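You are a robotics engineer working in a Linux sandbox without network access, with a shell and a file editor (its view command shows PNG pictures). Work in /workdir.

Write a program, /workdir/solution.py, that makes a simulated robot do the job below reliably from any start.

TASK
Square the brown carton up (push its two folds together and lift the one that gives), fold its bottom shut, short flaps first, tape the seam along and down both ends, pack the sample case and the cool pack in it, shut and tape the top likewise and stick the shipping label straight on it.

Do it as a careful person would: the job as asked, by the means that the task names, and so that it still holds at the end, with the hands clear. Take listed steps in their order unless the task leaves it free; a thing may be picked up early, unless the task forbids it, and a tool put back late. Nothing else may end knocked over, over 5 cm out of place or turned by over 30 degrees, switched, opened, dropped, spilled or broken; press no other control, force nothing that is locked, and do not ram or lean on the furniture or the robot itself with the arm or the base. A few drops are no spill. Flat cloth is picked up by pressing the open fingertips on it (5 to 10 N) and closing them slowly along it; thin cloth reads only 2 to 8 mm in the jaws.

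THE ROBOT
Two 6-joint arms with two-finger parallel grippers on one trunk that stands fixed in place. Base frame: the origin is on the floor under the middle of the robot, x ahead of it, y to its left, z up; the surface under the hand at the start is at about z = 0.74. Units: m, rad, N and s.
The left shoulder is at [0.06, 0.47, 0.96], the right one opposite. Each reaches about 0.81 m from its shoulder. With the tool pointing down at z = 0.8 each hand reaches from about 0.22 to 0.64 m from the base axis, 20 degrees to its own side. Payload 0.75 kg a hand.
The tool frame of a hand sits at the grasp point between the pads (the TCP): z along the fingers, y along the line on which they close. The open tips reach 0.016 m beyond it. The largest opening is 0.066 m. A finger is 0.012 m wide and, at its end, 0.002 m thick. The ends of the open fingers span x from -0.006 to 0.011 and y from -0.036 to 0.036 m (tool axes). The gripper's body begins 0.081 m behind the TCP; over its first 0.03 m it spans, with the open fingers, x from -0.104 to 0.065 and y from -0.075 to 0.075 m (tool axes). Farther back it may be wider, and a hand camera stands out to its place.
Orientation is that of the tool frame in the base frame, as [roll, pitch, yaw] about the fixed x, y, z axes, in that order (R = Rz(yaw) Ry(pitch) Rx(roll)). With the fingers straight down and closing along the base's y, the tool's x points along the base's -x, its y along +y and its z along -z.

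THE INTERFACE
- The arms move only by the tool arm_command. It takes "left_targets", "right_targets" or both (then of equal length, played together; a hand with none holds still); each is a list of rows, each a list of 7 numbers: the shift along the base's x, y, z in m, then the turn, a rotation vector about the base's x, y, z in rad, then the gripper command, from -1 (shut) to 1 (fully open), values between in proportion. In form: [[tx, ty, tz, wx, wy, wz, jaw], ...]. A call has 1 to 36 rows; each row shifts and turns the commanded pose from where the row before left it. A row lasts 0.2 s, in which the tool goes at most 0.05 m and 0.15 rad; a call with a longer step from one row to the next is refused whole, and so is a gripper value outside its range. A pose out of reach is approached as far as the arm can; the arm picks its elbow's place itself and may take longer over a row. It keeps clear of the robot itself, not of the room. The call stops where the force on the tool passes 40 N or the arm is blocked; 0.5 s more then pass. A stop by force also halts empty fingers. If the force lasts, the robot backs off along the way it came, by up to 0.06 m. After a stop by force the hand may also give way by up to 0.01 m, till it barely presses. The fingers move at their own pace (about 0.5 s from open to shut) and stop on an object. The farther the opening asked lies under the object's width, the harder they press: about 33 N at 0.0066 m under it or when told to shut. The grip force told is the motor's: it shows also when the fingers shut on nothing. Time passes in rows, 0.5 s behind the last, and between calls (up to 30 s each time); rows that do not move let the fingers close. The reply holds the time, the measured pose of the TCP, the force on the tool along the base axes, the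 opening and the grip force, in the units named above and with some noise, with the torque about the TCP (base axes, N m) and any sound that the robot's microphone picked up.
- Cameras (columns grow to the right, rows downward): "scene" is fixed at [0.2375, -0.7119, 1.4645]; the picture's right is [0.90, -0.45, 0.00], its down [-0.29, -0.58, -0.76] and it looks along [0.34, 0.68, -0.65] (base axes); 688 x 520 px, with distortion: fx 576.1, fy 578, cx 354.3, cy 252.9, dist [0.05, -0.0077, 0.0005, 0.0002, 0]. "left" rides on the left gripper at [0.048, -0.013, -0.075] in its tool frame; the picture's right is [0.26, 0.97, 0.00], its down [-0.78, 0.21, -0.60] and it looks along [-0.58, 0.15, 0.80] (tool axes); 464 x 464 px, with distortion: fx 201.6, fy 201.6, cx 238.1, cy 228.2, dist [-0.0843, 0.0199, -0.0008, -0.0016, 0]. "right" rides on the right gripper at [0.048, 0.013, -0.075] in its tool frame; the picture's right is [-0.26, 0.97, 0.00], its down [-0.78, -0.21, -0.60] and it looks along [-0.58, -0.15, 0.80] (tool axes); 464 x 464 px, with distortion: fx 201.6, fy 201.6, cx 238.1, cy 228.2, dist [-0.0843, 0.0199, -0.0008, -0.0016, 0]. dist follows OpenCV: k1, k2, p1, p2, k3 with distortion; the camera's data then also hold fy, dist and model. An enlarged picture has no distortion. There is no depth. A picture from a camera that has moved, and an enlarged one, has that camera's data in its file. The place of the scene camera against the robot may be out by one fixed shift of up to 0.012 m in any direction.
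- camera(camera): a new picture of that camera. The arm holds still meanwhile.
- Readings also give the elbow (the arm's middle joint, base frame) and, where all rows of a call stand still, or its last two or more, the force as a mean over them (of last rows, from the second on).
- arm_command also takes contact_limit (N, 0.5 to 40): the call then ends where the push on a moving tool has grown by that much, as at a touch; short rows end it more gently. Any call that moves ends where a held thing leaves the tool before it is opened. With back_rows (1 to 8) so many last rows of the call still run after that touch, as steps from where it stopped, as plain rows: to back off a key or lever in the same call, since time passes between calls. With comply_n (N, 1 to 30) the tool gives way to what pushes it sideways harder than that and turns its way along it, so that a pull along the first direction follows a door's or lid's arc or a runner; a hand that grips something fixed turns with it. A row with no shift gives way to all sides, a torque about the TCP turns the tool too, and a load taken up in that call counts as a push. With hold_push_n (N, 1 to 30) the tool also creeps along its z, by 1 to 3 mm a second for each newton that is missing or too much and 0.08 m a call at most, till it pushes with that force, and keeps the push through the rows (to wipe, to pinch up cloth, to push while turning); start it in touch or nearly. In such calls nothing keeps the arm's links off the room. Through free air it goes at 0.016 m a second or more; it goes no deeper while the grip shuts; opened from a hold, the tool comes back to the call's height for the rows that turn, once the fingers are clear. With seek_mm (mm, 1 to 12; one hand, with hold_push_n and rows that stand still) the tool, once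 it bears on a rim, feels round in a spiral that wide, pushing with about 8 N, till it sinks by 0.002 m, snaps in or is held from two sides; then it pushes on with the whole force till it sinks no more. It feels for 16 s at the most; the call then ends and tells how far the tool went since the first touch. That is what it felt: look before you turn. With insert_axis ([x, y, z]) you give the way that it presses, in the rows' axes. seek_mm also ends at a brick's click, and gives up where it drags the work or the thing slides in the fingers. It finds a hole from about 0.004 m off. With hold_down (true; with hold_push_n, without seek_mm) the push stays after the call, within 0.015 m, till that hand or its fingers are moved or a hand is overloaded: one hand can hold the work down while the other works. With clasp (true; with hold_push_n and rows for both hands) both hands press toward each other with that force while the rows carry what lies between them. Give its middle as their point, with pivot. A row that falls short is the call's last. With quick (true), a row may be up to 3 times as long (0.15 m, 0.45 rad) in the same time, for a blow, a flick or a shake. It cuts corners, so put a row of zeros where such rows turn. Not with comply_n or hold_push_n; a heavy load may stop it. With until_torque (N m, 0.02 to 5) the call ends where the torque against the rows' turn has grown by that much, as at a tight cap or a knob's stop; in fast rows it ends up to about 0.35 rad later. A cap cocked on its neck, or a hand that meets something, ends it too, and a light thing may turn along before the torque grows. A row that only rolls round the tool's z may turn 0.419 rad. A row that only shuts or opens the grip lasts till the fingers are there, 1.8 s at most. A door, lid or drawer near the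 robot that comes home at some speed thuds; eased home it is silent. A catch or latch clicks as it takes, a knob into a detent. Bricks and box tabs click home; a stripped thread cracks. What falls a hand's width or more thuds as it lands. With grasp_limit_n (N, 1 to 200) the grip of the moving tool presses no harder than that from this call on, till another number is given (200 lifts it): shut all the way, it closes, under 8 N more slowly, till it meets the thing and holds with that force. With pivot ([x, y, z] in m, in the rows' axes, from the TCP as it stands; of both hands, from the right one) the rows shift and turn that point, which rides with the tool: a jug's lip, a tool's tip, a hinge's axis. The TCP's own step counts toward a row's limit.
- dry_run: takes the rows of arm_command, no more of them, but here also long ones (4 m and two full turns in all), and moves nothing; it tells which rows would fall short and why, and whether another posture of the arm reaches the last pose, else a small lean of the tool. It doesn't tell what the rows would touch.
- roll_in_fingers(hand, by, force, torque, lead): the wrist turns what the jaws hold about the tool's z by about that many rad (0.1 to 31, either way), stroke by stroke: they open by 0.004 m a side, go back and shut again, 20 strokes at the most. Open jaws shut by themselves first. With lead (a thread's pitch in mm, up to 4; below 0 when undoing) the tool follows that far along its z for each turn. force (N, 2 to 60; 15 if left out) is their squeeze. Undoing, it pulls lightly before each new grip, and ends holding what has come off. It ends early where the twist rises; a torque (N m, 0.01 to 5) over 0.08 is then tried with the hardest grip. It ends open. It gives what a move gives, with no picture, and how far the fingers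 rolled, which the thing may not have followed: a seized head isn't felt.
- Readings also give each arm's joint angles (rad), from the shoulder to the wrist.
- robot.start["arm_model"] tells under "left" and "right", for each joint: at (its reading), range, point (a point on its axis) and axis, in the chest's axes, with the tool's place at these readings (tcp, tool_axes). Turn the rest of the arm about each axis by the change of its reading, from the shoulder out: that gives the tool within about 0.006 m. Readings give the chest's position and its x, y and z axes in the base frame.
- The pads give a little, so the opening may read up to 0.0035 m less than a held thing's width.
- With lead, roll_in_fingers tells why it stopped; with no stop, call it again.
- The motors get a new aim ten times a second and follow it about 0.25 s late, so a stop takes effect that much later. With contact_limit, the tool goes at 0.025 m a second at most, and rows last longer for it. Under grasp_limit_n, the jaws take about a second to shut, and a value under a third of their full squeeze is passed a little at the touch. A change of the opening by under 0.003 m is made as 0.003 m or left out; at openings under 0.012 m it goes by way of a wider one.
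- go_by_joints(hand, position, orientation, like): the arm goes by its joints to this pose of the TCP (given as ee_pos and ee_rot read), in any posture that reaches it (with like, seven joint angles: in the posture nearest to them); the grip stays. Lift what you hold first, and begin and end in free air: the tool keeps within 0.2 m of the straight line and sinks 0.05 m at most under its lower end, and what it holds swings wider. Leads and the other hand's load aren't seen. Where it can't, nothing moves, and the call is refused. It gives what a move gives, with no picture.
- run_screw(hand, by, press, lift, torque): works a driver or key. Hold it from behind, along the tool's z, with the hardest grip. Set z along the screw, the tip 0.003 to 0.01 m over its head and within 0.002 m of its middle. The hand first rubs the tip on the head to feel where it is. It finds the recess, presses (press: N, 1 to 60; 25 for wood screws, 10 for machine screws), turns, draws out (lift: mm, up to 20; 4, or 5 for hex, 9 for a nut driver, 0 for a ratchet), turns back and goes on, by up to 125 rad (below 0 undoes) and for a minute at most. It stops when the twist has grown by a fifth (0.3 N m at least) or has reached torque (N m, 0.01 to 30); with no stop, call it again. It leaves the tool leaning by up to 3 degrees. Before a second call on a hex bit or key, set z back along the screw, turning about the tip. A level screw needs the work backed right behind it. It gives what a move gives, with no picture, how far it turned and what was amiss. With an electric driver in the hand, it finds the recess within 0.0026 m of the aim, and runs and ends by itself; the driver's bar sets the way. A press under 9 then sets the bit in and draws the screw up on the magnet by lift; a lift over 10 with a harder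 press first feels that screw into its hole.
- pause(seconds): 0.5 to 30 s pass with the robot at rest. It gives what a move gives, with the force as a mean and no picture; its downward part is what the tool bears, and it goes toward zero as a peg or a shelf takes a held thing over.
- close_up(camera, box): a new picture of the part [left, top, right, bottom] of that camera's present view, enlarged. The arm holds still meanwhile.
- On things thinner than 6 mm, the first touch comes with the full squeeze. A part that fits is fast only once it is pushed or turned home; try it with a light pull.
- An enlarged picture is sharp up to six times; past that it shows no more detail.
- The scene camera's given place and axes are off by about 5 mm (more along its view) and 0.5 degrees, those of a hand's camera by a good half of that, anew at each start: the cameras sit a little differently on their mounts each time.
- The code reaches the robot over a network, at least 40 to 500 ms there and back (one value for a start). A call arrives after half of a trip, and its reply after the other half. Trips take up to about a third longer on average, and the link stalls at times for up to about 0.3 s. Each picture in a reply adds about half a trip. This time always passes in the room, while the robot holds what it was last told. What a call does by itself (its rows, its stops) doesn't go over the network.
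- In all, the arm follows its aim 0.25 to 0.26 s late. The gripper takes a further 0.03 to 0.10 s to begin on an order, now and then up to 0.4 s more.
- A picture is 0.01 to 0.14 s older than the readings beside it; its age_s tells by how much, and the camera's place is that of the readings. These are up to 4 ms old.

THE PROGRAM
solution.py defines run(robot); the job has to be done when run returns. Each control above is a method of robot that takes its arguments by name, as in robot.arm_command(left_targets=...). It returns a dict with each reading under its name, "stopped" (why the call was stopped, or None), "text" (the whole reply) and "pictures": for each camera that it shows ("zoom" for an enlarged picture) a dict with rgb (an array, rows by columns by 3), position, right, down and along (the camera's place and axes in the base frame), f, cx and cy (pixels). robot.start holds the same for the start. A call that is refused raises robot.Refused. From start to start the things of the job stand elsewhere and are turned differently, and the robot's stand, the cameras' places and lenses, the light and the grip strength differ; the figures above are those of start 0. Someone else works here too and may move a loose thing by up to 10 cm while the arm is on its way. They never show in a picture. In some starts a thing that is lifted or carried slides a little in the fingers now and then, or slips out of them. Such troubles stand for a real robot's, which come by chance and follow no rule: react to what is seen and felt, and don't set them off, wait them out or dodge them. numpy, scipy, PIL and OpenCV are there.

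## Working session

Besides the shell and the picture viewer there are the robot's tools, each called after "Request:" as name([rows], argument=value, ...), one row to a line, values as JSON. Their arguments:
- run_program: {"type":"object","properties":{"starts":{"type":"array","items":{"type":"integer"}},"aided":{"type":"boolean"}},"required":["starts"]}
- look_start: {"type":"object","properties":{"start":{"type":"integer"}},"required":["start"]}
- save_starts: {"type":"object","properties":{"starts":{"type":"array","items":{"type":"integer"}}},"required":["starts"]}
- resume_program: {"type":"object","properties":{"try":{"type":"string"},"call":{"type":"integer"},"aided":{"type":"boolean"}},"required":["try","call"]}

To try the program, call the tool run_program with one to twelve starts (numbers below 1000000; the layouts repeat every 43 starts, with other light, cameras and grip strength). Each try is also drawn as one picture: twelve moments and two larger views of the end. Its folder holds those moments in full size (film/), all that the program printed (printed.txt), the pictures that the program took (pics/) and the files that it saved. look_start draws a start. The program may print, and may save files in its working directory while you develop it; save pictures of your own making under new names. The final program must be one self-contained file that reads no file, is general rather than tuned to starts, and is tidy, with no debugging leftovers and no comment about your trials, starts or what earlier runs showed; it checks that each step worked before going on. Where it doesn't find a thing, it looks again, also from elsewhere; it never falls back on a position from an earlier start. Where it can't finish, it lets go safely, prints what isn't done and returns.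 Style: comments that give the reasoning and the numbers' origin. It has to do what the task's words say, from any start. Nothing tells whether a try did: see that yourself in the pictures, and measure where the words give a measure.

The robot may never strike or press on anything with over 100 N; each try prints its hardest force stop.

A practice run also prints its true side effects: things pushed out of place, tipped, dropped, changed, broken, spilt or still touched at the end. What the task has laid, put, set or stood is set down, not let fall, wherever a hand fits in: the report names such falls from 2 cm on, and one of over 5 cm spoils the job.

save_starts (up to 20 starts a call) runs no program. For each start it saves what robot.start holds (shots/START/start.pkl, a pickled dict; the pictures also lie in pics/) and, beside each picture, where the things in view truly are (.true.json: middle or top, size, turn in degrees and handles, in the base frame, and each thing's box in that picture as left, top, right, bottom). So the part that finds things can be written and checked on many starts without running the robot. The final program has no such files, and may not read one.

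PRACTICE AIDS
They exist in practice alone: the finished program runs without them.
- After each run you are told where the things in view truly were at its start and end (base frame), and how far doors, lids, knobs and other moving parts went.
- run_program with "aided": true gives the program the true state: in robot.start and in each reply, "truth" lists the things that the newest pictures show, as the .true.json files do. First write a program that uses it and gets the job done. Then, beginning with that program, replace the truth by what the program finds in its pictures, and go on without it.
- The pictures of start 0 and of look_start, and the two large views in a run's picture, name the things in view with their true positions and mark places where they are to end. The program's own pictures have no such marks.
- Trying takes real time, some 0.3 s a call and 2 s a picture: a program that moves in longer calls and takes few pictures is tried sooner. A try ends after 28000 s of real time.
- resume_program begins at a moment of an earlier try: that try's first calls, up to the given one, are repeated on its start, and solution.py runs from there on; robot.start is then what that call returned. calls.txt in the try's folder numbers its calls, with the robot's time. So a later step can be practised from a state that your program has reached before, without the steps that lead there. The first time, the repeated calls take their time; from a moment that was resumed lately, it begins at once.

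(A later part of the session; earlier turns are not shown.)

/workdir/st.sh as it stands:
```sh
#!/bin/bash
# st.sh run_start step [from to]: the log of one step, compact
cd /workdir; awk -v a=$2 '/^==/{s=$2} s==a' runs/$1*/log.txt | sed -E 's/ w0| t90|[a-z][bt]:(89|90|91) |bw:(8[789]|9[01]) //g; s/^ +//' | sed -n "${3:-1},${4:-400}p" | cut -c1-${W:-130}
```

```bash
cd /workdir && wc -l src/*.py && cat src/40_cell.py src/50_carton.py
```

```text
   120 src/10_math.py
   291 src/20_motion.py
   316 src/30_vision.py
   189 src/35_things.py
   311 src/40_cell.py
   304 src/50_carton.py
   161 src/60_flaps.py
    85 src/65_packing.py
   228 src/70_tape.py
   117 src/75_label.py
    46 src/85_job.py
    13 src/90_run.py
  2181 total
# ---------------------------------------------------------------- finding things and getting to them

CAMERAS = ('scene',) + HANDS
CAMERA = V(0.048, 0, -0.075)
# Outermost points of the gripper's body in tool axes: finger rail, the block opposite the camera, camera, wrist.
BODY = V(*[(x, s * y, z) for s in (-1, 1) for x, y, z in (
    (0.02, 0.075, -0.081), (-0.02, 0.075, -0.081), (0, 0.075, -0.111), (-0.104, 0.025, -0.081), (-0.06, 0.025, -0.081),
    (-0.104, 0.025, -0.13), (0.065, 0.025, -0.065), (0.065, 0.025, -0.11), (0.03, 0.035, -0.15), (-0.03, 0.035, -0.15))])
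FOREARM_RADIUS = 0.04
# Boxes (pose, half size) that are always there: the table, the trunk and the arms' feet on it. The robot's own parts
# include the 2 cm that it keeps off them, as dry_run shows.
ROOM = [(placed(0.72, 0, 0.24, 0), V(0.5, 1, 0.5)), (placed(-0.02, 0, 0.41, 0), V(0.222, 0.7, 0.415))] + [
    (placed(0.06, y, 0.83, 0), V(*half)) for y in (-0.47, 0.47) for half in ((0.135, 0.1, 0.025), (0.108, 0.085, 0.09))]
# Ways of looking at something, unlike each other: tilt, azimuth from the arm's own direction, roll (degrees).
GAZES = [(35, -45, 180), (20, 0, 90), (40, 45, 180), (30, 0, -90), (45, 0, 180), (40, -40, 120), (40, 40, -120),
         (10, 0, 180), (55, 0, 180), (50, -30, 0), (50, 30, 0)]
SWEEP = [V(x, y, TABLE) for y in (-0.1, 0.2, -0.45) for x in (0.55, 0.35)]
ROOMY = 0.25            # a margin this wide, in rad of a joint or in tenths of a metre, is as good as any


def gaze(target, distance, R):
    """The tool pose whose camera looks along R's z at the target, in the part of the picture beyond the fingers."""
    tool = R @ ry(rad(16))
    return Pose(target - distance * R[:, 2] - tool @ CAMERA, tool, OPEN)


HOME = {h: gaze(V(0.38, y, TABLE), 0.4, lean(25, azimuth, -1)) for h, y, azimuth in (('left', 0.09, -50), ('right', -0.27, 50))}


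def leaflet(foot):
    """The room that the leaflet may take up, leaning back from a line along the table."""
    return Pose(V(foot, -0.25, TABLE), ry(rad(26))) @ placed(0.1, 0, 0.15, 0), V(0.1, 0.35, 0.15)


def other(h):
    return HANDS[1 - HANDS.index(h)]


def apart(a, b):
    """How far the rim of a thing as large as the carton has moved between two poses."""
    return norm(a.p - b.p) + 0.1 * norm(rotvec(a.R @ b.R.T))


class Cell(Rig):
    """The robot with its cameras, and what it knows of the things on the table."""

    def __init__(self, robot):
        super().__init__(robot)
        self.optics = Optics(self.arm, {h: self.raw(h).inv() @ given_pose(robot.start['pictures'][h]) for h in HANDS})
        self.carton, self.gun, self.label = Carton('carton'), Gun('tape gun'), FedLabel('shipping label')
        self.pack = Item('cool pack', 'blue', (0.14, 0.052, 0.034), 0.006)
        self.case = Item('sample case', 'orange', (0.13, 0.052, 0.054), 0.0025)
        self.things = [self.carton, self.pack, self.case, self.gun, self.label]
        self.fixtures = ROOM + [leaflet(0.6)]
        self.edge, self.gazes = 0.2, 0

    # ---- keeping clear

    def cloud(self, h, q, jaw, tips=True):
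        """Points on the arm and on what it holds, with the room that each needs around it."""
        arm = self.arm[h]
        half, (_, joints, _) = (jaw + 1) * 0.0165, arm.chain(q)
        points = [BODY, [(x, s * (half + y), z) for s in (-1, 1) for x, y, z in (
            (-0.015, 0.028, -0.06), (0.035, 0.028, -0.06), (-0.012, 0.018, -0.03), (0.02, 0.018, -0.03), (0.004, 0, TIP))[:4 + tips]]]
        if arm.held and tips:
            thing, grasp = arm.held
            points += [grasp.inv() @ block(V(*middle), V(*size)) for middle, size in thing.boxes]
        points = arm.tool(q) @ np.vstack(points)
        forearm = joints[3] + np.linspace(0, 0.8, 5)[:, None] * (joints[2] - joints[3])
        return np.vstack([points, forearm]), np.r_[np.zeros(len(points)), np.full(5, FOREARM_RADIUS)]

    def gaps(self, clouds, skip=()):
        """For each cloud, its distance from the room and from the things that are not skipped."""
        skip = list(skip) + [arm.held[0] for arm in self.arm.values() if arm.held]
        boxes = self.fixtures + [box for thing in self.things if thing.seen and thing not in skip for box in thing.bounds()]
        points, radii = map(np.array, zip(*clouds))
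        beyond = np.array([np.abs((points - pose.p) @ pose.R) - half for pose, half in boxes])
        return (np.linalg.norm(np.maximum(beyond, 0), axis=-1) + np.minimum(beyond.max(-1), 0) - radii).min(axis=(0, 2))

    def gap_to_partner(self, h, clouds):
        """For each cloud, its distance from the other arm, less the 2 cm that the robot keeps between them."""
        partner = self.arm[other(h)]
        points, radii = self.cloud(partner.name, partner.q, partner.goal.jaw)
        return V(*[(cdist(p, points) - r[:, None] - radii).min() - 0.02 for p, r in clouds])

    def rate(self, h, way, skip=(), bend=None):
        """The least margin along a way, and the joint angles to begin it in. Only the fingertips, what they hold
        and the skipped things may touch anything. bend, 1 or -1, is the way the wrist has to be bent; it is not
        flipped while the hand holds something."""
        arm, way = self.arm[h], dense(way)
        first, bend = arm.solve(way[0]), np.sign(arm.q[4]) if arm.held else bend
        qs, margin = max((arm.follow(way, q) for q in (first, flipped(first)) if bend in (None, np.sign(q[4]))),
                         key=lambda t: min(t[1], ROOMY) - 0.02 * (t[0][0, 4] * arm.q[4] < 0))
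        jaws = [arm.goal.jaw if pose.jaw is None else pose.jaw for pose in way]
        gap = self.gaps([self.cloud(h, q, jaw, tips=False) for q, jaw in zip(qs, jaws)], skip).min()
        return min(margin, 10 * gap, ROOMY), qs[0]

    def travel(self, h, pose, q=None):
        """Go to a pose in free air by the first of some routes that keeps clear of everything."""
        arm = self.arm[h]
        q = self.rate(h, [pose])[1] if q is None else q
        jaw = arm.goal.jaw if pose.jaw is None else pose.jaw
        home, best = arm.solve(HOME[h]), (-np.inf, None)

        def rising(q, steps):
            return [q] + [np.clip(arm.solve(arm.tool(q).but(shift=0.05 * k * Z), q), Q_LOW + 0.1, Q_HIGH - 0.1) for k in range(1, steps + 1)]

        # At home with the wrist flipped, the forearm and the hand are rolled nearly to their ends.
        rolled = V(*home[:3], np.copysign(2.8, arm.q[3] + q[3]), -home[4], np.copysign(2.8, arm.q[5] + q[5]))
        # By way of home a long thing would swing round and pivot in the fingers.
        vias = [[]] + [[via] for via in (home, rolled) if not arm.held or arm.held[0] is not self.gun and via[4] * q[4] > 0]
        for via, (up, down) in product(vias, sorted(product((0, 1, 2, 4), (0, 1, 3)), key=sum)):
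            stops = rising(arm.q, up) + via + rising(q, down)[::-1]
            qs = [arm.q] + [a + (b - a) * k / n for a, b in zip(stops, stops[1:])
                            for n in [int(np.abs(b - a).max() / 0.08) + 1] for k in range(1, n + 1)]
            clouds = [self.cloud(h, w, jaw) for w in qs]
            gaps = np.minimum(self.gaps(clouds), self.gap_to_partner(h, clouds))
            # Close to its ends a route need be no clearer than they are.
            along = np.r_[0, np.cumsum([np.abs(b[0] - a[0]).max() for a, b in zip(clouds, clouds[1:])])]
            # Where the wrist flips, the robot picks its own way.
            needed = np.where(np.abs(np.array(qs)[:, 4]) < 0.25, 0.05, 0.025)
            needed = np.minimum(needed, np.minimum(gaps[0] + 0.1 * along, gaps[-1] + 0.1 * (along[-1] - along))) - 0.004
            best = max(best, ((gaps - needed).min(), qs), key=lambda t: t[0])
            if best[0] >= 0:
                break
        if best[0] < -0.025:
            raise Trouble('there is no free way for the %s hand' % h)
        self.swing(h, best[1][1:], jaw)
        self.trim(h)

    def rest(self, *hands):
        for h in hands:
            if apart(self.goal(h), HOME[h]) > 0.03 and not self.arm[h].held:
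                self.travel(h, HOME[h])

    def let_go(self):
        """Stop pushing and draw back; the right hand first, as the left one may be holding the carton for it."""
        for h in HANDS[::-1]:
            arm = self.arm[h]
            if arm.held and self.width(h) < arm.held[0].thickness - 0.006:
                self.release(h, 0.066)
            if apart(self.goal(h), HOME[h]) > 0.03:
                here = self.read(h).but(jaw=SHUT if arm.held else jaw_for(min(0.066, self.width(h) + 0.02)))
                with suppress(Trouble):
                    self.move({h: [here, here.but(shift=0.13 * Z if arm.held else -0.05 * here.R[:, 2])]}, step=0.012)
                self.trim(h)
        self.rest(*HANDS[::-1])

    # ---- holding

    def hold(self, h, thing, grasp, weight=2.0, middle=ZERO, point=ZERO):
        """From now on the hand's moves allow for the thing's weight and bulk, and it pushes with that point of it."""
        arm = self.arm[h]
        arm.held, arm.load, arm.point = (thing, grasp), (weight, grasp.inv() @ middle), grasp.inv() @ point

    def release(self, h, width):
        arm = self.arm[h]
        arm.held, arm.load, arm.point = None, (0.0, ZERO), TIP * Z
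        self.grip(h, jaw_for(width))

    def check_grip(self, h, thing):
        if not -0.006 < self.width(h) - thing.thickness < 0.004:
            self.release(h, 0.066)
            raise Trouble('the %s is not in the %s hand' % (thing.name, h))

    def measure_held(self, h, spread):
        """See how the thing in a hand has slid and turned. spread: how far it may have, in the tool's axes."""
        arm, view = self.arm[h], self.view(h)
        thing, grasp = arm.held
        self.check_grip(h, thing)
        view.blank(fingers(view.carrier, self.width(h)))
        # The gun's roll is left out: it is too like the card behind it.
        for pitch in (0, 2, -2, 4, -4):
            fit = Fit(lambda d: thing.shape_at(view.carrier @ nudged(d) @ grasp.inv())[:2], V(0, 0, 0, 0, pitch * spread[4], 0),
                      spread, [view], (40, 30, 20, 12, 8, 5, 3, 3), in_hand=True)
            if fit.share >= 0.5:
                arm.held, arm.point = (thing, grasp @ nudged(fit.x).inv()), nudged(fit.x) @ arm.point
                return True
        return False

    # ---- looking

    def view(self, name):
        return View(self.optics, name, self.call('camera', camera=name)['pictures'][name])

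    def view_from_elsewhere(self, h, target, distance=0.3):
        """A picture of the target from the next place that the hand can get to, or None."""
        bearing = deg(np.arctan2(*(target - self.arm[h].shoulder)[1::-1]))
        for _ in GAZES:
            tilt, azimuth, roll = GAZES[self.gazes % len(GAZES)]
            pose = gaze(target, distance, lean(tilt, bearing + azimuth) @ rz(rad(roll)))
            margin, q = self.rate(h, [pose])
            self.gazes += 1
            cloud = self.cloud(h, q, OPEN)
            if margin > 0.15 and cloud[0][:, 2].min() > TABLE + 0.11 and self.gaps([cloud]) > 0.03 and self.gap_to_partner(h, [cloud]) > 0.06:
                self.travel(h, pose, q)
                return self.view(h)
        return None

    def measure(self, thing, views, reaches=(20, 12, 8, 5, 3, 3), least=0):
        """Fit a thing to the pictures, where it is expected or else wherever it shows. Tells the share of its
        outline that was met, or 0 if it was not found."""
        def guesses():
            yield from [thing.x] * thing.seen
            yield from search(thing.shape, thing.x, views, thing.x[2] + thing.turns)

        for guess in guesses():
            fit = Fit(thing.shape, guess, thing.loose, views, reaches)
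            if fit.share >= max(least, thing.least_share) and fit.met >= 30 and fit.spread[2] < rad(2.5):
                thing.x, thing.seen = fit.x, True
                self.optics.learn(fit)
                return fit.share
        return 0

    def look(self, thing, cameras=CAMERAS):
        return self.measure(thing, [self.view(name) for name in cameras])

    def find(self, thing, cameras=CAMERAS):
        """Look from where the cameras are, then from around the thing's last place, then all over the table.
        Tells if the first look was enough."""
        if self.look(thing, cameras):
            return True
        for target in [thing.pose.p] * 2 * thing.seen + SWEEP:
            views = []
            for h in HANDS:
                if not self.arm[h].held:
                    views.append(self.view_from_elsewhere(h, target))
                    self.rest(h)
            views = [view for view in views if view] + [self.view('scene')]
            if self.measure(thing, views) or any(self.measure(thing, [view], least=0.85) for view in views[:-1]):
                return False
        raise Trouble('the %s is not to be found' % thing.name)

    def confirm(self, thing, cameras=CAMERAS):
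        """A last look just before touching a thing, as someone may have moved it while the hand was on its way."""
        before = thing.pose
        if self.look(thing, cameras) and apart(before, thing.pose) > 0.015:
            raise Trouble('the %s has been moved' % thing.name)

    def survey(self):
        """Find everything. The flat carton, seen by each hand in several postures, shows the cameras' faults."""
        for _ in range(3):
            self.rest(*HANDS)
            views = [self.view(name) for name in CAMERAS]
            rough = (30, 30, 20, 12, 8, 5, 3, 3)
            if not any(self.measure(self.carton, [view], rough) for view in views):
                self.find(self.carton)
            for h in HANDS:
                own = list(filter(None, [self.view_from_elsewhere(h, self.carton.pose.p) for _ in range(3)]))
                self.rest(h)
                views += own
                # The fingers in the picture show where the camera sits on the hand.
                eye = self.optics.eye[h]
                eye.mount = eye.told
                shifts = [Fit(lambda x: fingers(view.carrier.but(shift=view.carrier.R @ x), self.width(h)), ZERO, [0.003] * 3,
                              [view], (12, 8, 5, 3, 3), in_hand=True).x for view in views if view.eye is eye]
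                eye.mount = eye.told.but(shift=-np.median(shifts, 0))
            self.optics.forget()
            if self.measure(self.carton, views, rough):
                break
        else:
            raise Trouble('the pictures of the carton do not agree')
        for thing in self.things[1:]:
            if not self.measure(thing, views):
                self.find(thing)
        self.edge = table_edge(views)
        self.furnish()

    def furnish(self):
        """The tray lies under the two items, and the leaflet stands behind the line of the label feeder."""
< truncated lines 284-380 >
...view_from_elsewhere(h, carton.pose.p, 0.35)])
                self.rest(h)
        for state in carton.variants():
            carton.state = state
            fits.append((self.measure(carton, views), carton.state))
        # A later variant has more freedom, so it has to fit clearly better.
        best = max(share for share, _ in fits)
        carton.state = next(state for share, state in fits if share >= best - 0.03)
        if best:
            carton.former = []

    def clearance(self, spots):
        """How far the carton would be from the other things at these spots; what is lower than 15 mm does not count."""
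        outline = np.vstack([corners for _, corners in self.carton.shape(self.carton.x)])
        low, high = [f(self.carton.spot.inv() @ outline, 0) for f in (np.min, np.max)]
        rim = V(*[(x, y, 0.015) for x in np.linspace(low[0], high[0], 7) for y in np.linspace(low[1], high[1], 7)])
        return self.gaps([(spot @ rim, np.zeros(len(rim))) for spot in spots], [self.carton]).min()

    def squaring_room(self, spot):
        """The margin that the hands have for squaring the carton at a spot, and the slide that gives it."""
        return max(((min(max(self.rate(h, [spot @ pose for pose in way], [self.carton])[0] for way in ways.values())
                         for h, ways in squaring_ways(slide, deg(self.carton.x[3])).items()), slide) for slide in (0.08, 0.11, 0.04, 0)),
                   key=lambda t: min(t[0], 0.12))

    def lay_out(self):
        """Turn and drag the flat carton to where both hands have room to work on it, unless it lies there."""
        for _ in range(5):
            here = self.carton.spot
            best = (self.squaring_room(here)[0] + 0.04, here, here)
            turns = [placed(*here.p, yaw) for yaw in rad((-95, -85, -75)) if abs(yaw - here.yaw) > rad(7)]
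            routes = [(turned, placed(x, here.p[1] + dy, TABLE, turned.yaw)) for turned in [here] + turns
                      for x in np.arange(max(0.33, self.edge + 0.05), 0.44, 0.02) for dy in np.arange(-0.06, 0.07, 0.02)]
            for turned, spot in sorted(routes, key=lambda route: 3 * apart(here, route[0]) + apart(*route)):
                if best[0] < 0.13 and self.clearance(dense([here, turned, spot])[1:]) > min(0.005, self.clearance([here]) - 0.002):
                    best = max(best, (self.squaring_room(spot)[0] - 0.02 * (turned is not here), turned, spot), key=lambda t: t[0])
            _, turned, spot = best
            if spot is here:
                return
            self.drag(*((spot, WIDTH / 2) if turned is here else (turned, 0.22)))

    def drag(self, spot, x):
        """The fingertips grip card better than the table does, so it follows them: straight if they press on its
        middle, and round its middle if they press on its end."""
        carton = self.carton
        bearing = deg(np.arctan2(*(carton.spot @ (x * X) - self.arm['right'].shoulder)[1::-1]) - carton.x[2])
        presses = {(tilt, y): tip_at(V(x, y, 0.012), lean(tilt, bearing, -1), OPEN) for y in (0, -0.04) for tilt in (10, 25, 35)}
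        chosen = self.approach(carton, lambda: carton.spot, right={
            choice: [press.but(shift=0.09 * Z), press, carton.spot.inv() @ spot @ press] for choice, press in presses.items()})
        press = presses[chosen['right']]
        self.settle(dict(right=carton.spot @ press.but(shift=0.03 * Z)))
        self.confirm(carton)
        self.settle(dict(right=carton.spot @ press.but(shift=0.015 * Z)))
        press = press.but(shift=self.feel(dict(right=carton.spot @ press))['right'] * Z)
        self.bear(dict(right=[carton.spot.toward(spot, f) @ press.but(push=-12 * Z) for f in (0, 0.15, 0.4, 0.7, 1, 1)]), 7, jam=0.04)
        self.move(dict(right=[spot @ press, spot @ press.but(shift=0.09 * Z)]))
        carton.put(spot)
        self.find(carton)

    def square(self):
        """Push the two folds together and lift the right one, then fold it well over so that it springs back square."""
        carton = self.carton
        if abs(carton.x[3] - SQUARE) < rad(20):
            return
        if carton.x[3] < rad(12):
            self.lay_out()
        slide = self.squaring_room(carton.spot)[1]
        roll = self.approach(carton, lambda: carton.spot, **squaring_ways(slide, deg(carton.x[3])))['left']
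        spot, start, stop_at = carton.spot, max(2, deg(carton.x[3])), partial(left_stop, roll)
        outside = lifting(HINGE + 0.02 * X, start)

        def go(step, **ways):
            self.move({h: [spot @ pose for pose in way] for h, way in ways.items()}, step=step)

        def off(h, pose):
            return spot.inv() @ (self.read(h) @ (TIP * Z)) - pose @ (TIP * Z)

        def tips():
            return off('left', stop_at(0, 0, start)), off('right', claw_at(0, 0))

        def meet_fold(height):
            """Nudge the carton against the left hand. More than a touch would bend the arm off the fold's height."""
            self.settle(dict(left=spot @ stop_at(-0.118, low, start), right=spot @ outside.but(shift=(height + 0.005) * Z)), step=0.008)
            rise = 0
            for x in (0.015, 0.008, 0.002, -0.002, -0.005, -0.008, -0.011, -0.014, -0.017):
                pose = lifting(HINGE + V(x, 0, height), start)
                go(0.005, right=[pose.but(shift=rise * Z)])
                lag = off('right', pose)
                rise -= 0.7 * lag[2]
                if x < 0 and lag[0] - tips()[0][0] - 0.118 > 0.0045:
                    return True
            return False

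        def open_to(corners):
            ways = dict(left=[], right=[])
            for corner in corners:
                push, squeeze, down = [np.interp(max(corner, 2 * start - 4), *np.transpose(OPENING)[[0, k]]) for k in (1, 2, 3)]
                moved = slide * np.interp(corner, (max(40, start), 84), (0, 1))
                ways['left'].append(stop_at(x + moved, low + np.interp(corner, (40, 48, 80, 92), (0, 0.006, 0.01, 0.014)), corner, push))
                ways['right'].append(lifting(hinge, corner, moved, squeeze, down))
            go(0.005 if corners[-1] < 30 else 0.01, **ways)

        # The folds are only 7 mm thick, so the hands feel for the table.
        self.settle(dict(left=spot @ stop_at(-0.118, 0.02, start), right=spot @ outside.but(shift=0.012 * Z)))
        self.confirm(carton)
        felt = self.feel(dict(left=spot @ stop_at(-0.118, 0, start), **dict(right=spot @ claw_at(0.265, 0)) if start < 6 else {}))
        low, height = felt['left'] + 0.0005, felt.get('right', 0) + 0.0005
        if max(abs(low), abs(height)) > 0.008:
            raise Trouble('the fingers did not come down on the table beside the carton')
        # Met above its hinge while the left one is met below, the right fold is the one that gives.
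        for _ in range(5):
            go(0.008, left=[stop_at(-0.118, low + 0.008, start)], right=[outside.but(shift=(height + 0.012) * Z)])
            self.trim(*HANDS)
            if not meet_fold(height):
                height -= 0.003
                continue
            left, right = tips()
            x, hinge = left[0], V(right[0] - WIDTH * np.cos(rad(start)), 0, HINGE[2] + height)
            open_to([start, start + 8, start + 20])
            if norm(np.subtract(*tips())) < norm(left - right) - 0.0035:
                break
            open_to([start])
            height += 0.002
        else:
            raise Trouble('neither fold gives')
        open_to([corner for corner in (40, 48, 56, 64, 72, 80, 86, 92) if corner > start + 20])
        go(0.015, left=squaring_ways(slide, start)['left'][roll][-2:] + [stop_at(slide - 0.22, 0.24, 60)],
           right=[lifting(hinge, corner, slide, 1, 8) for corner in (98, 103)])
        go(0.01, right=[lifting(hinge, corner, slide, 1, 5) for corner in (110, 118, 126, 134)])
        self.pause(8)       # the creases set with time
        go(0.01, right=[lifting(hinge, corner, slide, beyond=beyond) for corner, beyond in (
            (126, 0.002), (116, 0.003), (106, 0.004), (96, 0.006), (86, 0.012), (76, 0.03), (72, 0.08))])
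        carton.put(spot.but(shift=spot.R @ X * (slide - 0.007)))
        carton.expect(corner=(90, 20))
        if not self.look(carton) or abs(carton.x[3] - SQUARE) > rad(20):
            raise Trouble('the carton has not opened up square')

    def clasp(self, stance, spots, wall, lift=0.015):
        """Clasp the carton between the shut fingertips of both hands and take it into a stance, at most a quarter turn
        away, at the first of the spots that leaves the hands room. wall is the one that faces left."""
        carton = self.carton
        (box, half), = carton.bounds()
        corners = carton.pose.inv() @ box @ block(ZERO, half)
        outward = dict(left=OUTWARD[wall], right=-OUTWARD[wall])

        def path(spot):
            return turning_path(carton.pose, carton.frame(np.r_[spot.p[:2], spot.yaw, carton.x[3:]], stance), corners, lift)

        def clasps(h, spot):
            # The fingers point at the wall's middle and, half way through the turn, downward.
            n, poses = outward[h], path(spot)
            down = frame(n, x=-poses[len(poses) // 2].R[2])[:, 0]
            for slant, swing, side in product((35, 25, 45), (0, -15, 15, -30, 30), (-1, 1)):
                toward = rot(n * rad(swing)) @ down
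                R = frame(toward * np.sin(rad(slant)) - n * np.cos(rad(slant)), x=side * toward)
                if slant < 40 or side < 0:
                    yield tip_at(n * (REACH[wall] + BOARD / 2 + 0.006 * np.sin(rad(slant))) - 0.01 * Z * (wall == LEFT), R)

        def way(h, clasp, spot):
            clear, poses = clasp.but(shift=0.03 * outward[h]), path(spot)
            return [(poses[0] @ clear).but(shift=0.06 * Z), poses[0] @ clear] + [pose @ clasp for pose in poses[::2]] + [poses[-1] @ clear]

        best = (-np.inf, None, None)
        for spot in spots:
            if self.clearance([spot]) > min(0, self.clearance([carton.spot]) - 0.002):
                rated = {h: max(((self.rate(h, way(h, c, spot), [carton])[0], c) for c in clasps(h, spot)), key=lambda t: min(t[0], 0.15))
                         for h in HANDS}
                best = max(best, (min(room for room, _ in rated.values()), spot, rated), key=lambda t: t[0])
                if best[0] > 0.1:
                    break
        _, spot, rated = best
        if not rated:
            raise Trouble('there is no room to turn the carton')
        clasp = {h: rated[h][1] for h in HANDS}
        self.approach(carton, lambda: carton.pose, **{h: {0: [carton.pose.inv() @ p for p in way(h, clasp[h], spot)]} for h in HANDS})
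        poses = path(spot)
        self.settle({h: [poses[0] @ clasp[h].but(shift=gap * outward[h]) for gap in (0.03, 0.015)] for h in HANDS})
        self.confirm(carton)
        poses, carton.former = path(spot), [carton.state]
        carton.put(spot)
        carton.expect(stance)
        # 6 N hold the carton against turning between the tips; more would shear it.
        pressed = {h: clasp[h].but(push=-6 * outward[h]) for h in HANDS}
        self.move({h: poses[0] @ pressed[h] for h in HANDS}, step=0.005)
        self.move({h: [pose @ pressed[h] for pose in poses[1:]] for h in HANDS}, step=0.012, turn=0.07)
        self.move({h: [poses[-1] @ clasp[h].but(shift=gap * outward[h]) for gap in (0, 0.03)] for h in HANDS}, step=0.01)
        self.rest(*HANDS)
        if not self.look(carton):
            raise Trouble('the carton has not come along')
        carton.former = []

    def bottom_up(self):
        carton = self.carton
        if carton.stance == 'tube':
            here = placed(*carton.pose.p[:2], TABLE, carton.x[2])
            carton.expect(corner=(deg(carton.x[3]), 10), upper=(0, 2), lower=(0, 2))
            spots = [ASKEW, here] + [here.toward(placed(0.37, y, TABLE, rad(-85)), 0.7) for y in (here.p[1], -0.13)]
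            self.clasp('legs', [self.on_table(spot) for spot in spots], NEAR)

    def tip(self, stance):
        """One of the two quarter turns, toward the robot, that bring the taped bottom down."""
        carton = self.carton
        if carton.stance != stance:
            self.clasp(stance, [placed(0.39, y, TABLE, 0) for y in (-0.13, -0.11, -0.15, -0.09, -0.17, -0.07, -0.19, -0.05)], LEFT)
        if stance == 'over':
            carton.expect('upright', upper=(0, 3), lower=(90, 0.5))

    def shift(self, flap, spots, lift):
        """Take the carton through some spots by one of its standing flaps."""
        carton, n = self.carton, OUTWARD[flap]
        pinches = {(tilt, side): Pose(n * REACH[flap] + 0.04 * Z, rot(n * rad(tilt)) @ frame(-Z, y=side * n), jaw_for(0.035))
                   for tilt in (0, 20, -20) for side in (1, -1)}

        def path():
            return [spot.but(shift=(carton.rim.p[2] - TABLE + lift) * Z) for spot in dense([carton.spot] + spots, 2)]

        pinch = pinches[self.approach(carton, lambda: carton.rim, right={
            choice: [pinch.but(shift=0.07 * Z), pinch] + [carton.rim.inv() @ pose @ pinch for pose in path()[::2]]
            for choice, pinch in pinches.items()})['right']]
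        self.ease('right', carton.rim @ pinch)
        self.grip('right', SHUT, 20)
        if self.width('right') < 0.001:
            raise Trouble('the flap is not between the fingers')
        self.move(dict(right=[pose @ pinch.but(jaw=SHUT) for pose in path()]), step=0.012, turn=0.08)
        carton.put(spots[-1])
        self.settle(dict(right=carton.rim @ pinch.but(jaw=SHUT)), step=0.01)
        self.grip('right', pinch.jaw)
        self.move(dict(right=carton.rim @ pinch.but(shift=0.08 * Z)))
        self.rest('right')
        self.find(carton)

    def bring(self, goal, within=0.012, degrees=4):
        """On its legs the carton is lifted by a long flap and turned where it has room; upright it is slid by a short one.
        Folded flaps give no hold, so then it is clasped. Its place matters less sideways, and less with each try."""
        carton = self.carton
        for slack in (1, 1.2, 1.5, 2, 2):
            if norm((carton.x[:2] - goal.p[:2]) * (1, 0.7)) < slack * within and abs(carton.x[2] - goal.yaw) < slack * rad(degrees):
                return
            if carton.upper[NEAR if carton.stance == 'upright' else RIGHT] > 15:
                self.clasp(carton.stance, [goal], LEFT, 0.015 * (carton.stance == 'legs'))
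            elif carton.stance == 'upright':
                self.shift(NEAR, [goal], 0)
            elif abs(carton.x[2] - goal.yaw) < rad(20):
                self.shift(RIGHT, [goal], 0.015)
            else:
                turns = [[placed(*goal.p + dy * Y, a) for a in (carton.x[2], goal.yaw)] for dy in (0, 0.03, -0.03, 0.06, -0.06)]
                self.shift(RIGHT, max(turns, key=lambda spots: self.clearance(dense(spots, 6))) + [goal], 0.02)
        raise Trouble('the carton does not stay in its place')
```

```bash
cd /workdir && W=220 ./st.sh 092_start1105 0 | head -40; W=220 ./st.sh 092_start1105 1 | head -60; ls runs/092_start1105 runs/092_start1105/pics
```

```text
== 0 find the things (call 0, t 0, real 0)
[5] saw carton s 1.00/117 [417 -53] -61 [2 0 0 0 0] e[-1 12] 0.6 | bw:2 
[19] saw carton slrlllrrr 0.99/1089 [420 -60] -62 [2 0 0 0 0] e[2 5] 0.4 | bw:2 
[19] saw cool pack slrlllrrr 0.95/80 [429 242] 25 e[3 6 0] -0.2
[19] saw sample case slrlllrrr 0.65/57 [384 336] 25 e[2 6 0] -0.1
[19] saw tape gun slrlllrrr 0.96/416 [463 -385] -4 e[2 6 0] 0.1
[19] saw shipping label slrlllrrr 0.76/159 [607 232] 22 e[1 4 0] 0.3
== 1 square the carton up (call 19, t 38, real 54)
Could not square the carton up: the right hand has no room to get at the carton.
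RETRY 19 [-0.11 -0.04 -0.13 -0.17]
[19]  |l[306 172 1041] e[-1 2 0] F[2 -2 1] w66 |r[309 -351 1036] e[0 0 0] F[4 3 1] w66 C[418 -65 742] y-62 t0 bw:2 
[29] saw carton slrlr 0.98/495 [420 -59] -62 [2 0 0 0 0] e[2 6] 0.3 | bw:2 
[29] saw carton slrlr 0.98/496 [420 -59] -62 [2 0 0 0 0] e[2 6] 0.4 | bw:2 
[29] saw carton slrlr 0.98/495 [420 -59] -62 [2 0 0 0 0] e[2 6] 0.4 | bw:2 
[29] MISSED carton slrlr 0.30/169 0.18/107 0.27/161 0.32/174 
Could not square the carton up: the right hand has no room to get at the carton.
RETRY 29 [-0.12 -0.04 -0.13 -0.16]
[29]  |l[310 175 1039] e[1 0 3] F[1 -1 -1] w66 |r[307 -354 1036] e[0 0 0] F[4 2 1] w66 C[418 -65 742] y-62 t0 bw:2 
[39] saw carton slrlr 0.98/540 [420 -59] -62 [2 0 0 0 0] e[2 6] 0.4 | bw:2 
[39] saw carton slrlr 0.98/538 [420 -59] -62 [2 0 0 0 0] e[2 6] 0.4 | bw:2 
[39] saw carton slrlr 0.98/538 [420 -59] -62 [2 0 0 0 0] e[2 6] 0.3 | bw:2 
[39] MISSED carton slrlr 0.32/174 0.39/199 0.35/183 0.06/37 
Could not square the carton up: the right hand has no room to get at the carton.
RETRY 39 [-0.12 -0.04 -0.13 -0.16]
[39]  |l[308 175 1034] e[-1 1 -1] F[2 -4 1] w66 |r[310 -352 1035] e[0 0 0] F[0 0 -3] w66 C[418 -65 742] y-62 t0 bw:2 
[49] saw carton slrlr 0.98/506 [421 -59] -62 [2 0 0 0 0] e[3 6] 0.3 | bw:2 
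[49] saw carton slrlr 0.98/507 [420 -59] -62 [2 0 0 0 0] e[2 6] 0.3 | bw:2 
[49] saw carton slrlr 0.98/508 [420 -59] -62 [2 0 0 0 0] e[2 6] 0.3 | bw:2 
[49] MISSED carton slrlr 0.31/187 0.28/171 0.28/171 0.33/184 
Could not square the carton up: the right hand has no room to get at the carton.
RETRY 49 [-0.12 -0.04 -0.13 -0.17]
[49]  |l[312 175 1040] e[0 0 2] F[1 -2 -1] w66 |r[309 -355 1035] e[0 0 0] F[4 2 1] w66 C[418 -65 742] y-62 t0 bw:2 
[59] saw carton slrlr 0.98/536 [420 -59] -62 [2 0 0 0 0] e[2 6] 0.4 | bw:2 
[59] saw carton slrlr 0.98/536 [420 -59] -62 [2 0 0 0 0] e[2 6] 0.4 | bw:2 
[59] saw carton slrlr 0.98/536 [420 -60] -62 [2 0 0 0 0] e[2 5] 0.3 | bw:2 
[59] MISSED carton slrlr 0.31/169 0.38/195 0.38/195 0.07/44 
TROUBLE 59 gave up [-0.6  -0.6   0.25  0.25  0.25  0.25]
[59]  |l[309 176 1036] e[-1 2 0] F[3 -4 0] w66 |r[308 -354 1036] e[0 0 0] F[1 1 -3] w66 C[418 -65 742] y-62 t0 bw:2 
runs/092_start1105:
calls.txt
film
film.png
hist.pkl
log.txt
looks.pkl
pics
printed.txt
solution.py
states.pkl

runs/092_start1105/pics:
000_left.json
000_left.png
000_right.json
000_right.png
000_scene.json
000_scene.png
004_scene.json
004_scene.png
005_left.json
005_left.png
006_right.json
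006_right.png
008_left.json
008_left.png
011_left.json
011_left.png
013_left.json
013_left.png
017_right.json
017_right.png
020_right.json
020_right.png
022_right.json
022_right.png
025_scene.json
025_scene.png
026_scene.json
026_scene.png
027_left.json
027_left.png
028_right.json
028_right.png
030_left.json
030_left.png
035_right.json
035_right.png
038_scene.json
038_scene.png
039_scene.json
039_scene.png
040_left.json
040_left.png
041_right.json
041_right.png
043_left.json
043_left.png
047_right.json
047_right.png
050_scene.json
050_scene.png
051_scene.json
051_scene.png
052_left.json
052_left.png
053_right.json
053_right.png
055_left.json
055_left.png
059_right.json
059_right.png
062_scene.json
062_scene.png
063_scene.json
063_scene.png
064_left.json
064_left.png
065_right.json
065_right.png
067_left.json
067_left.png
071_right.json
071_right.png
073_scene.json
073_scene.png
074_left.json
074_left.png
075_right.json
075_right.png
```

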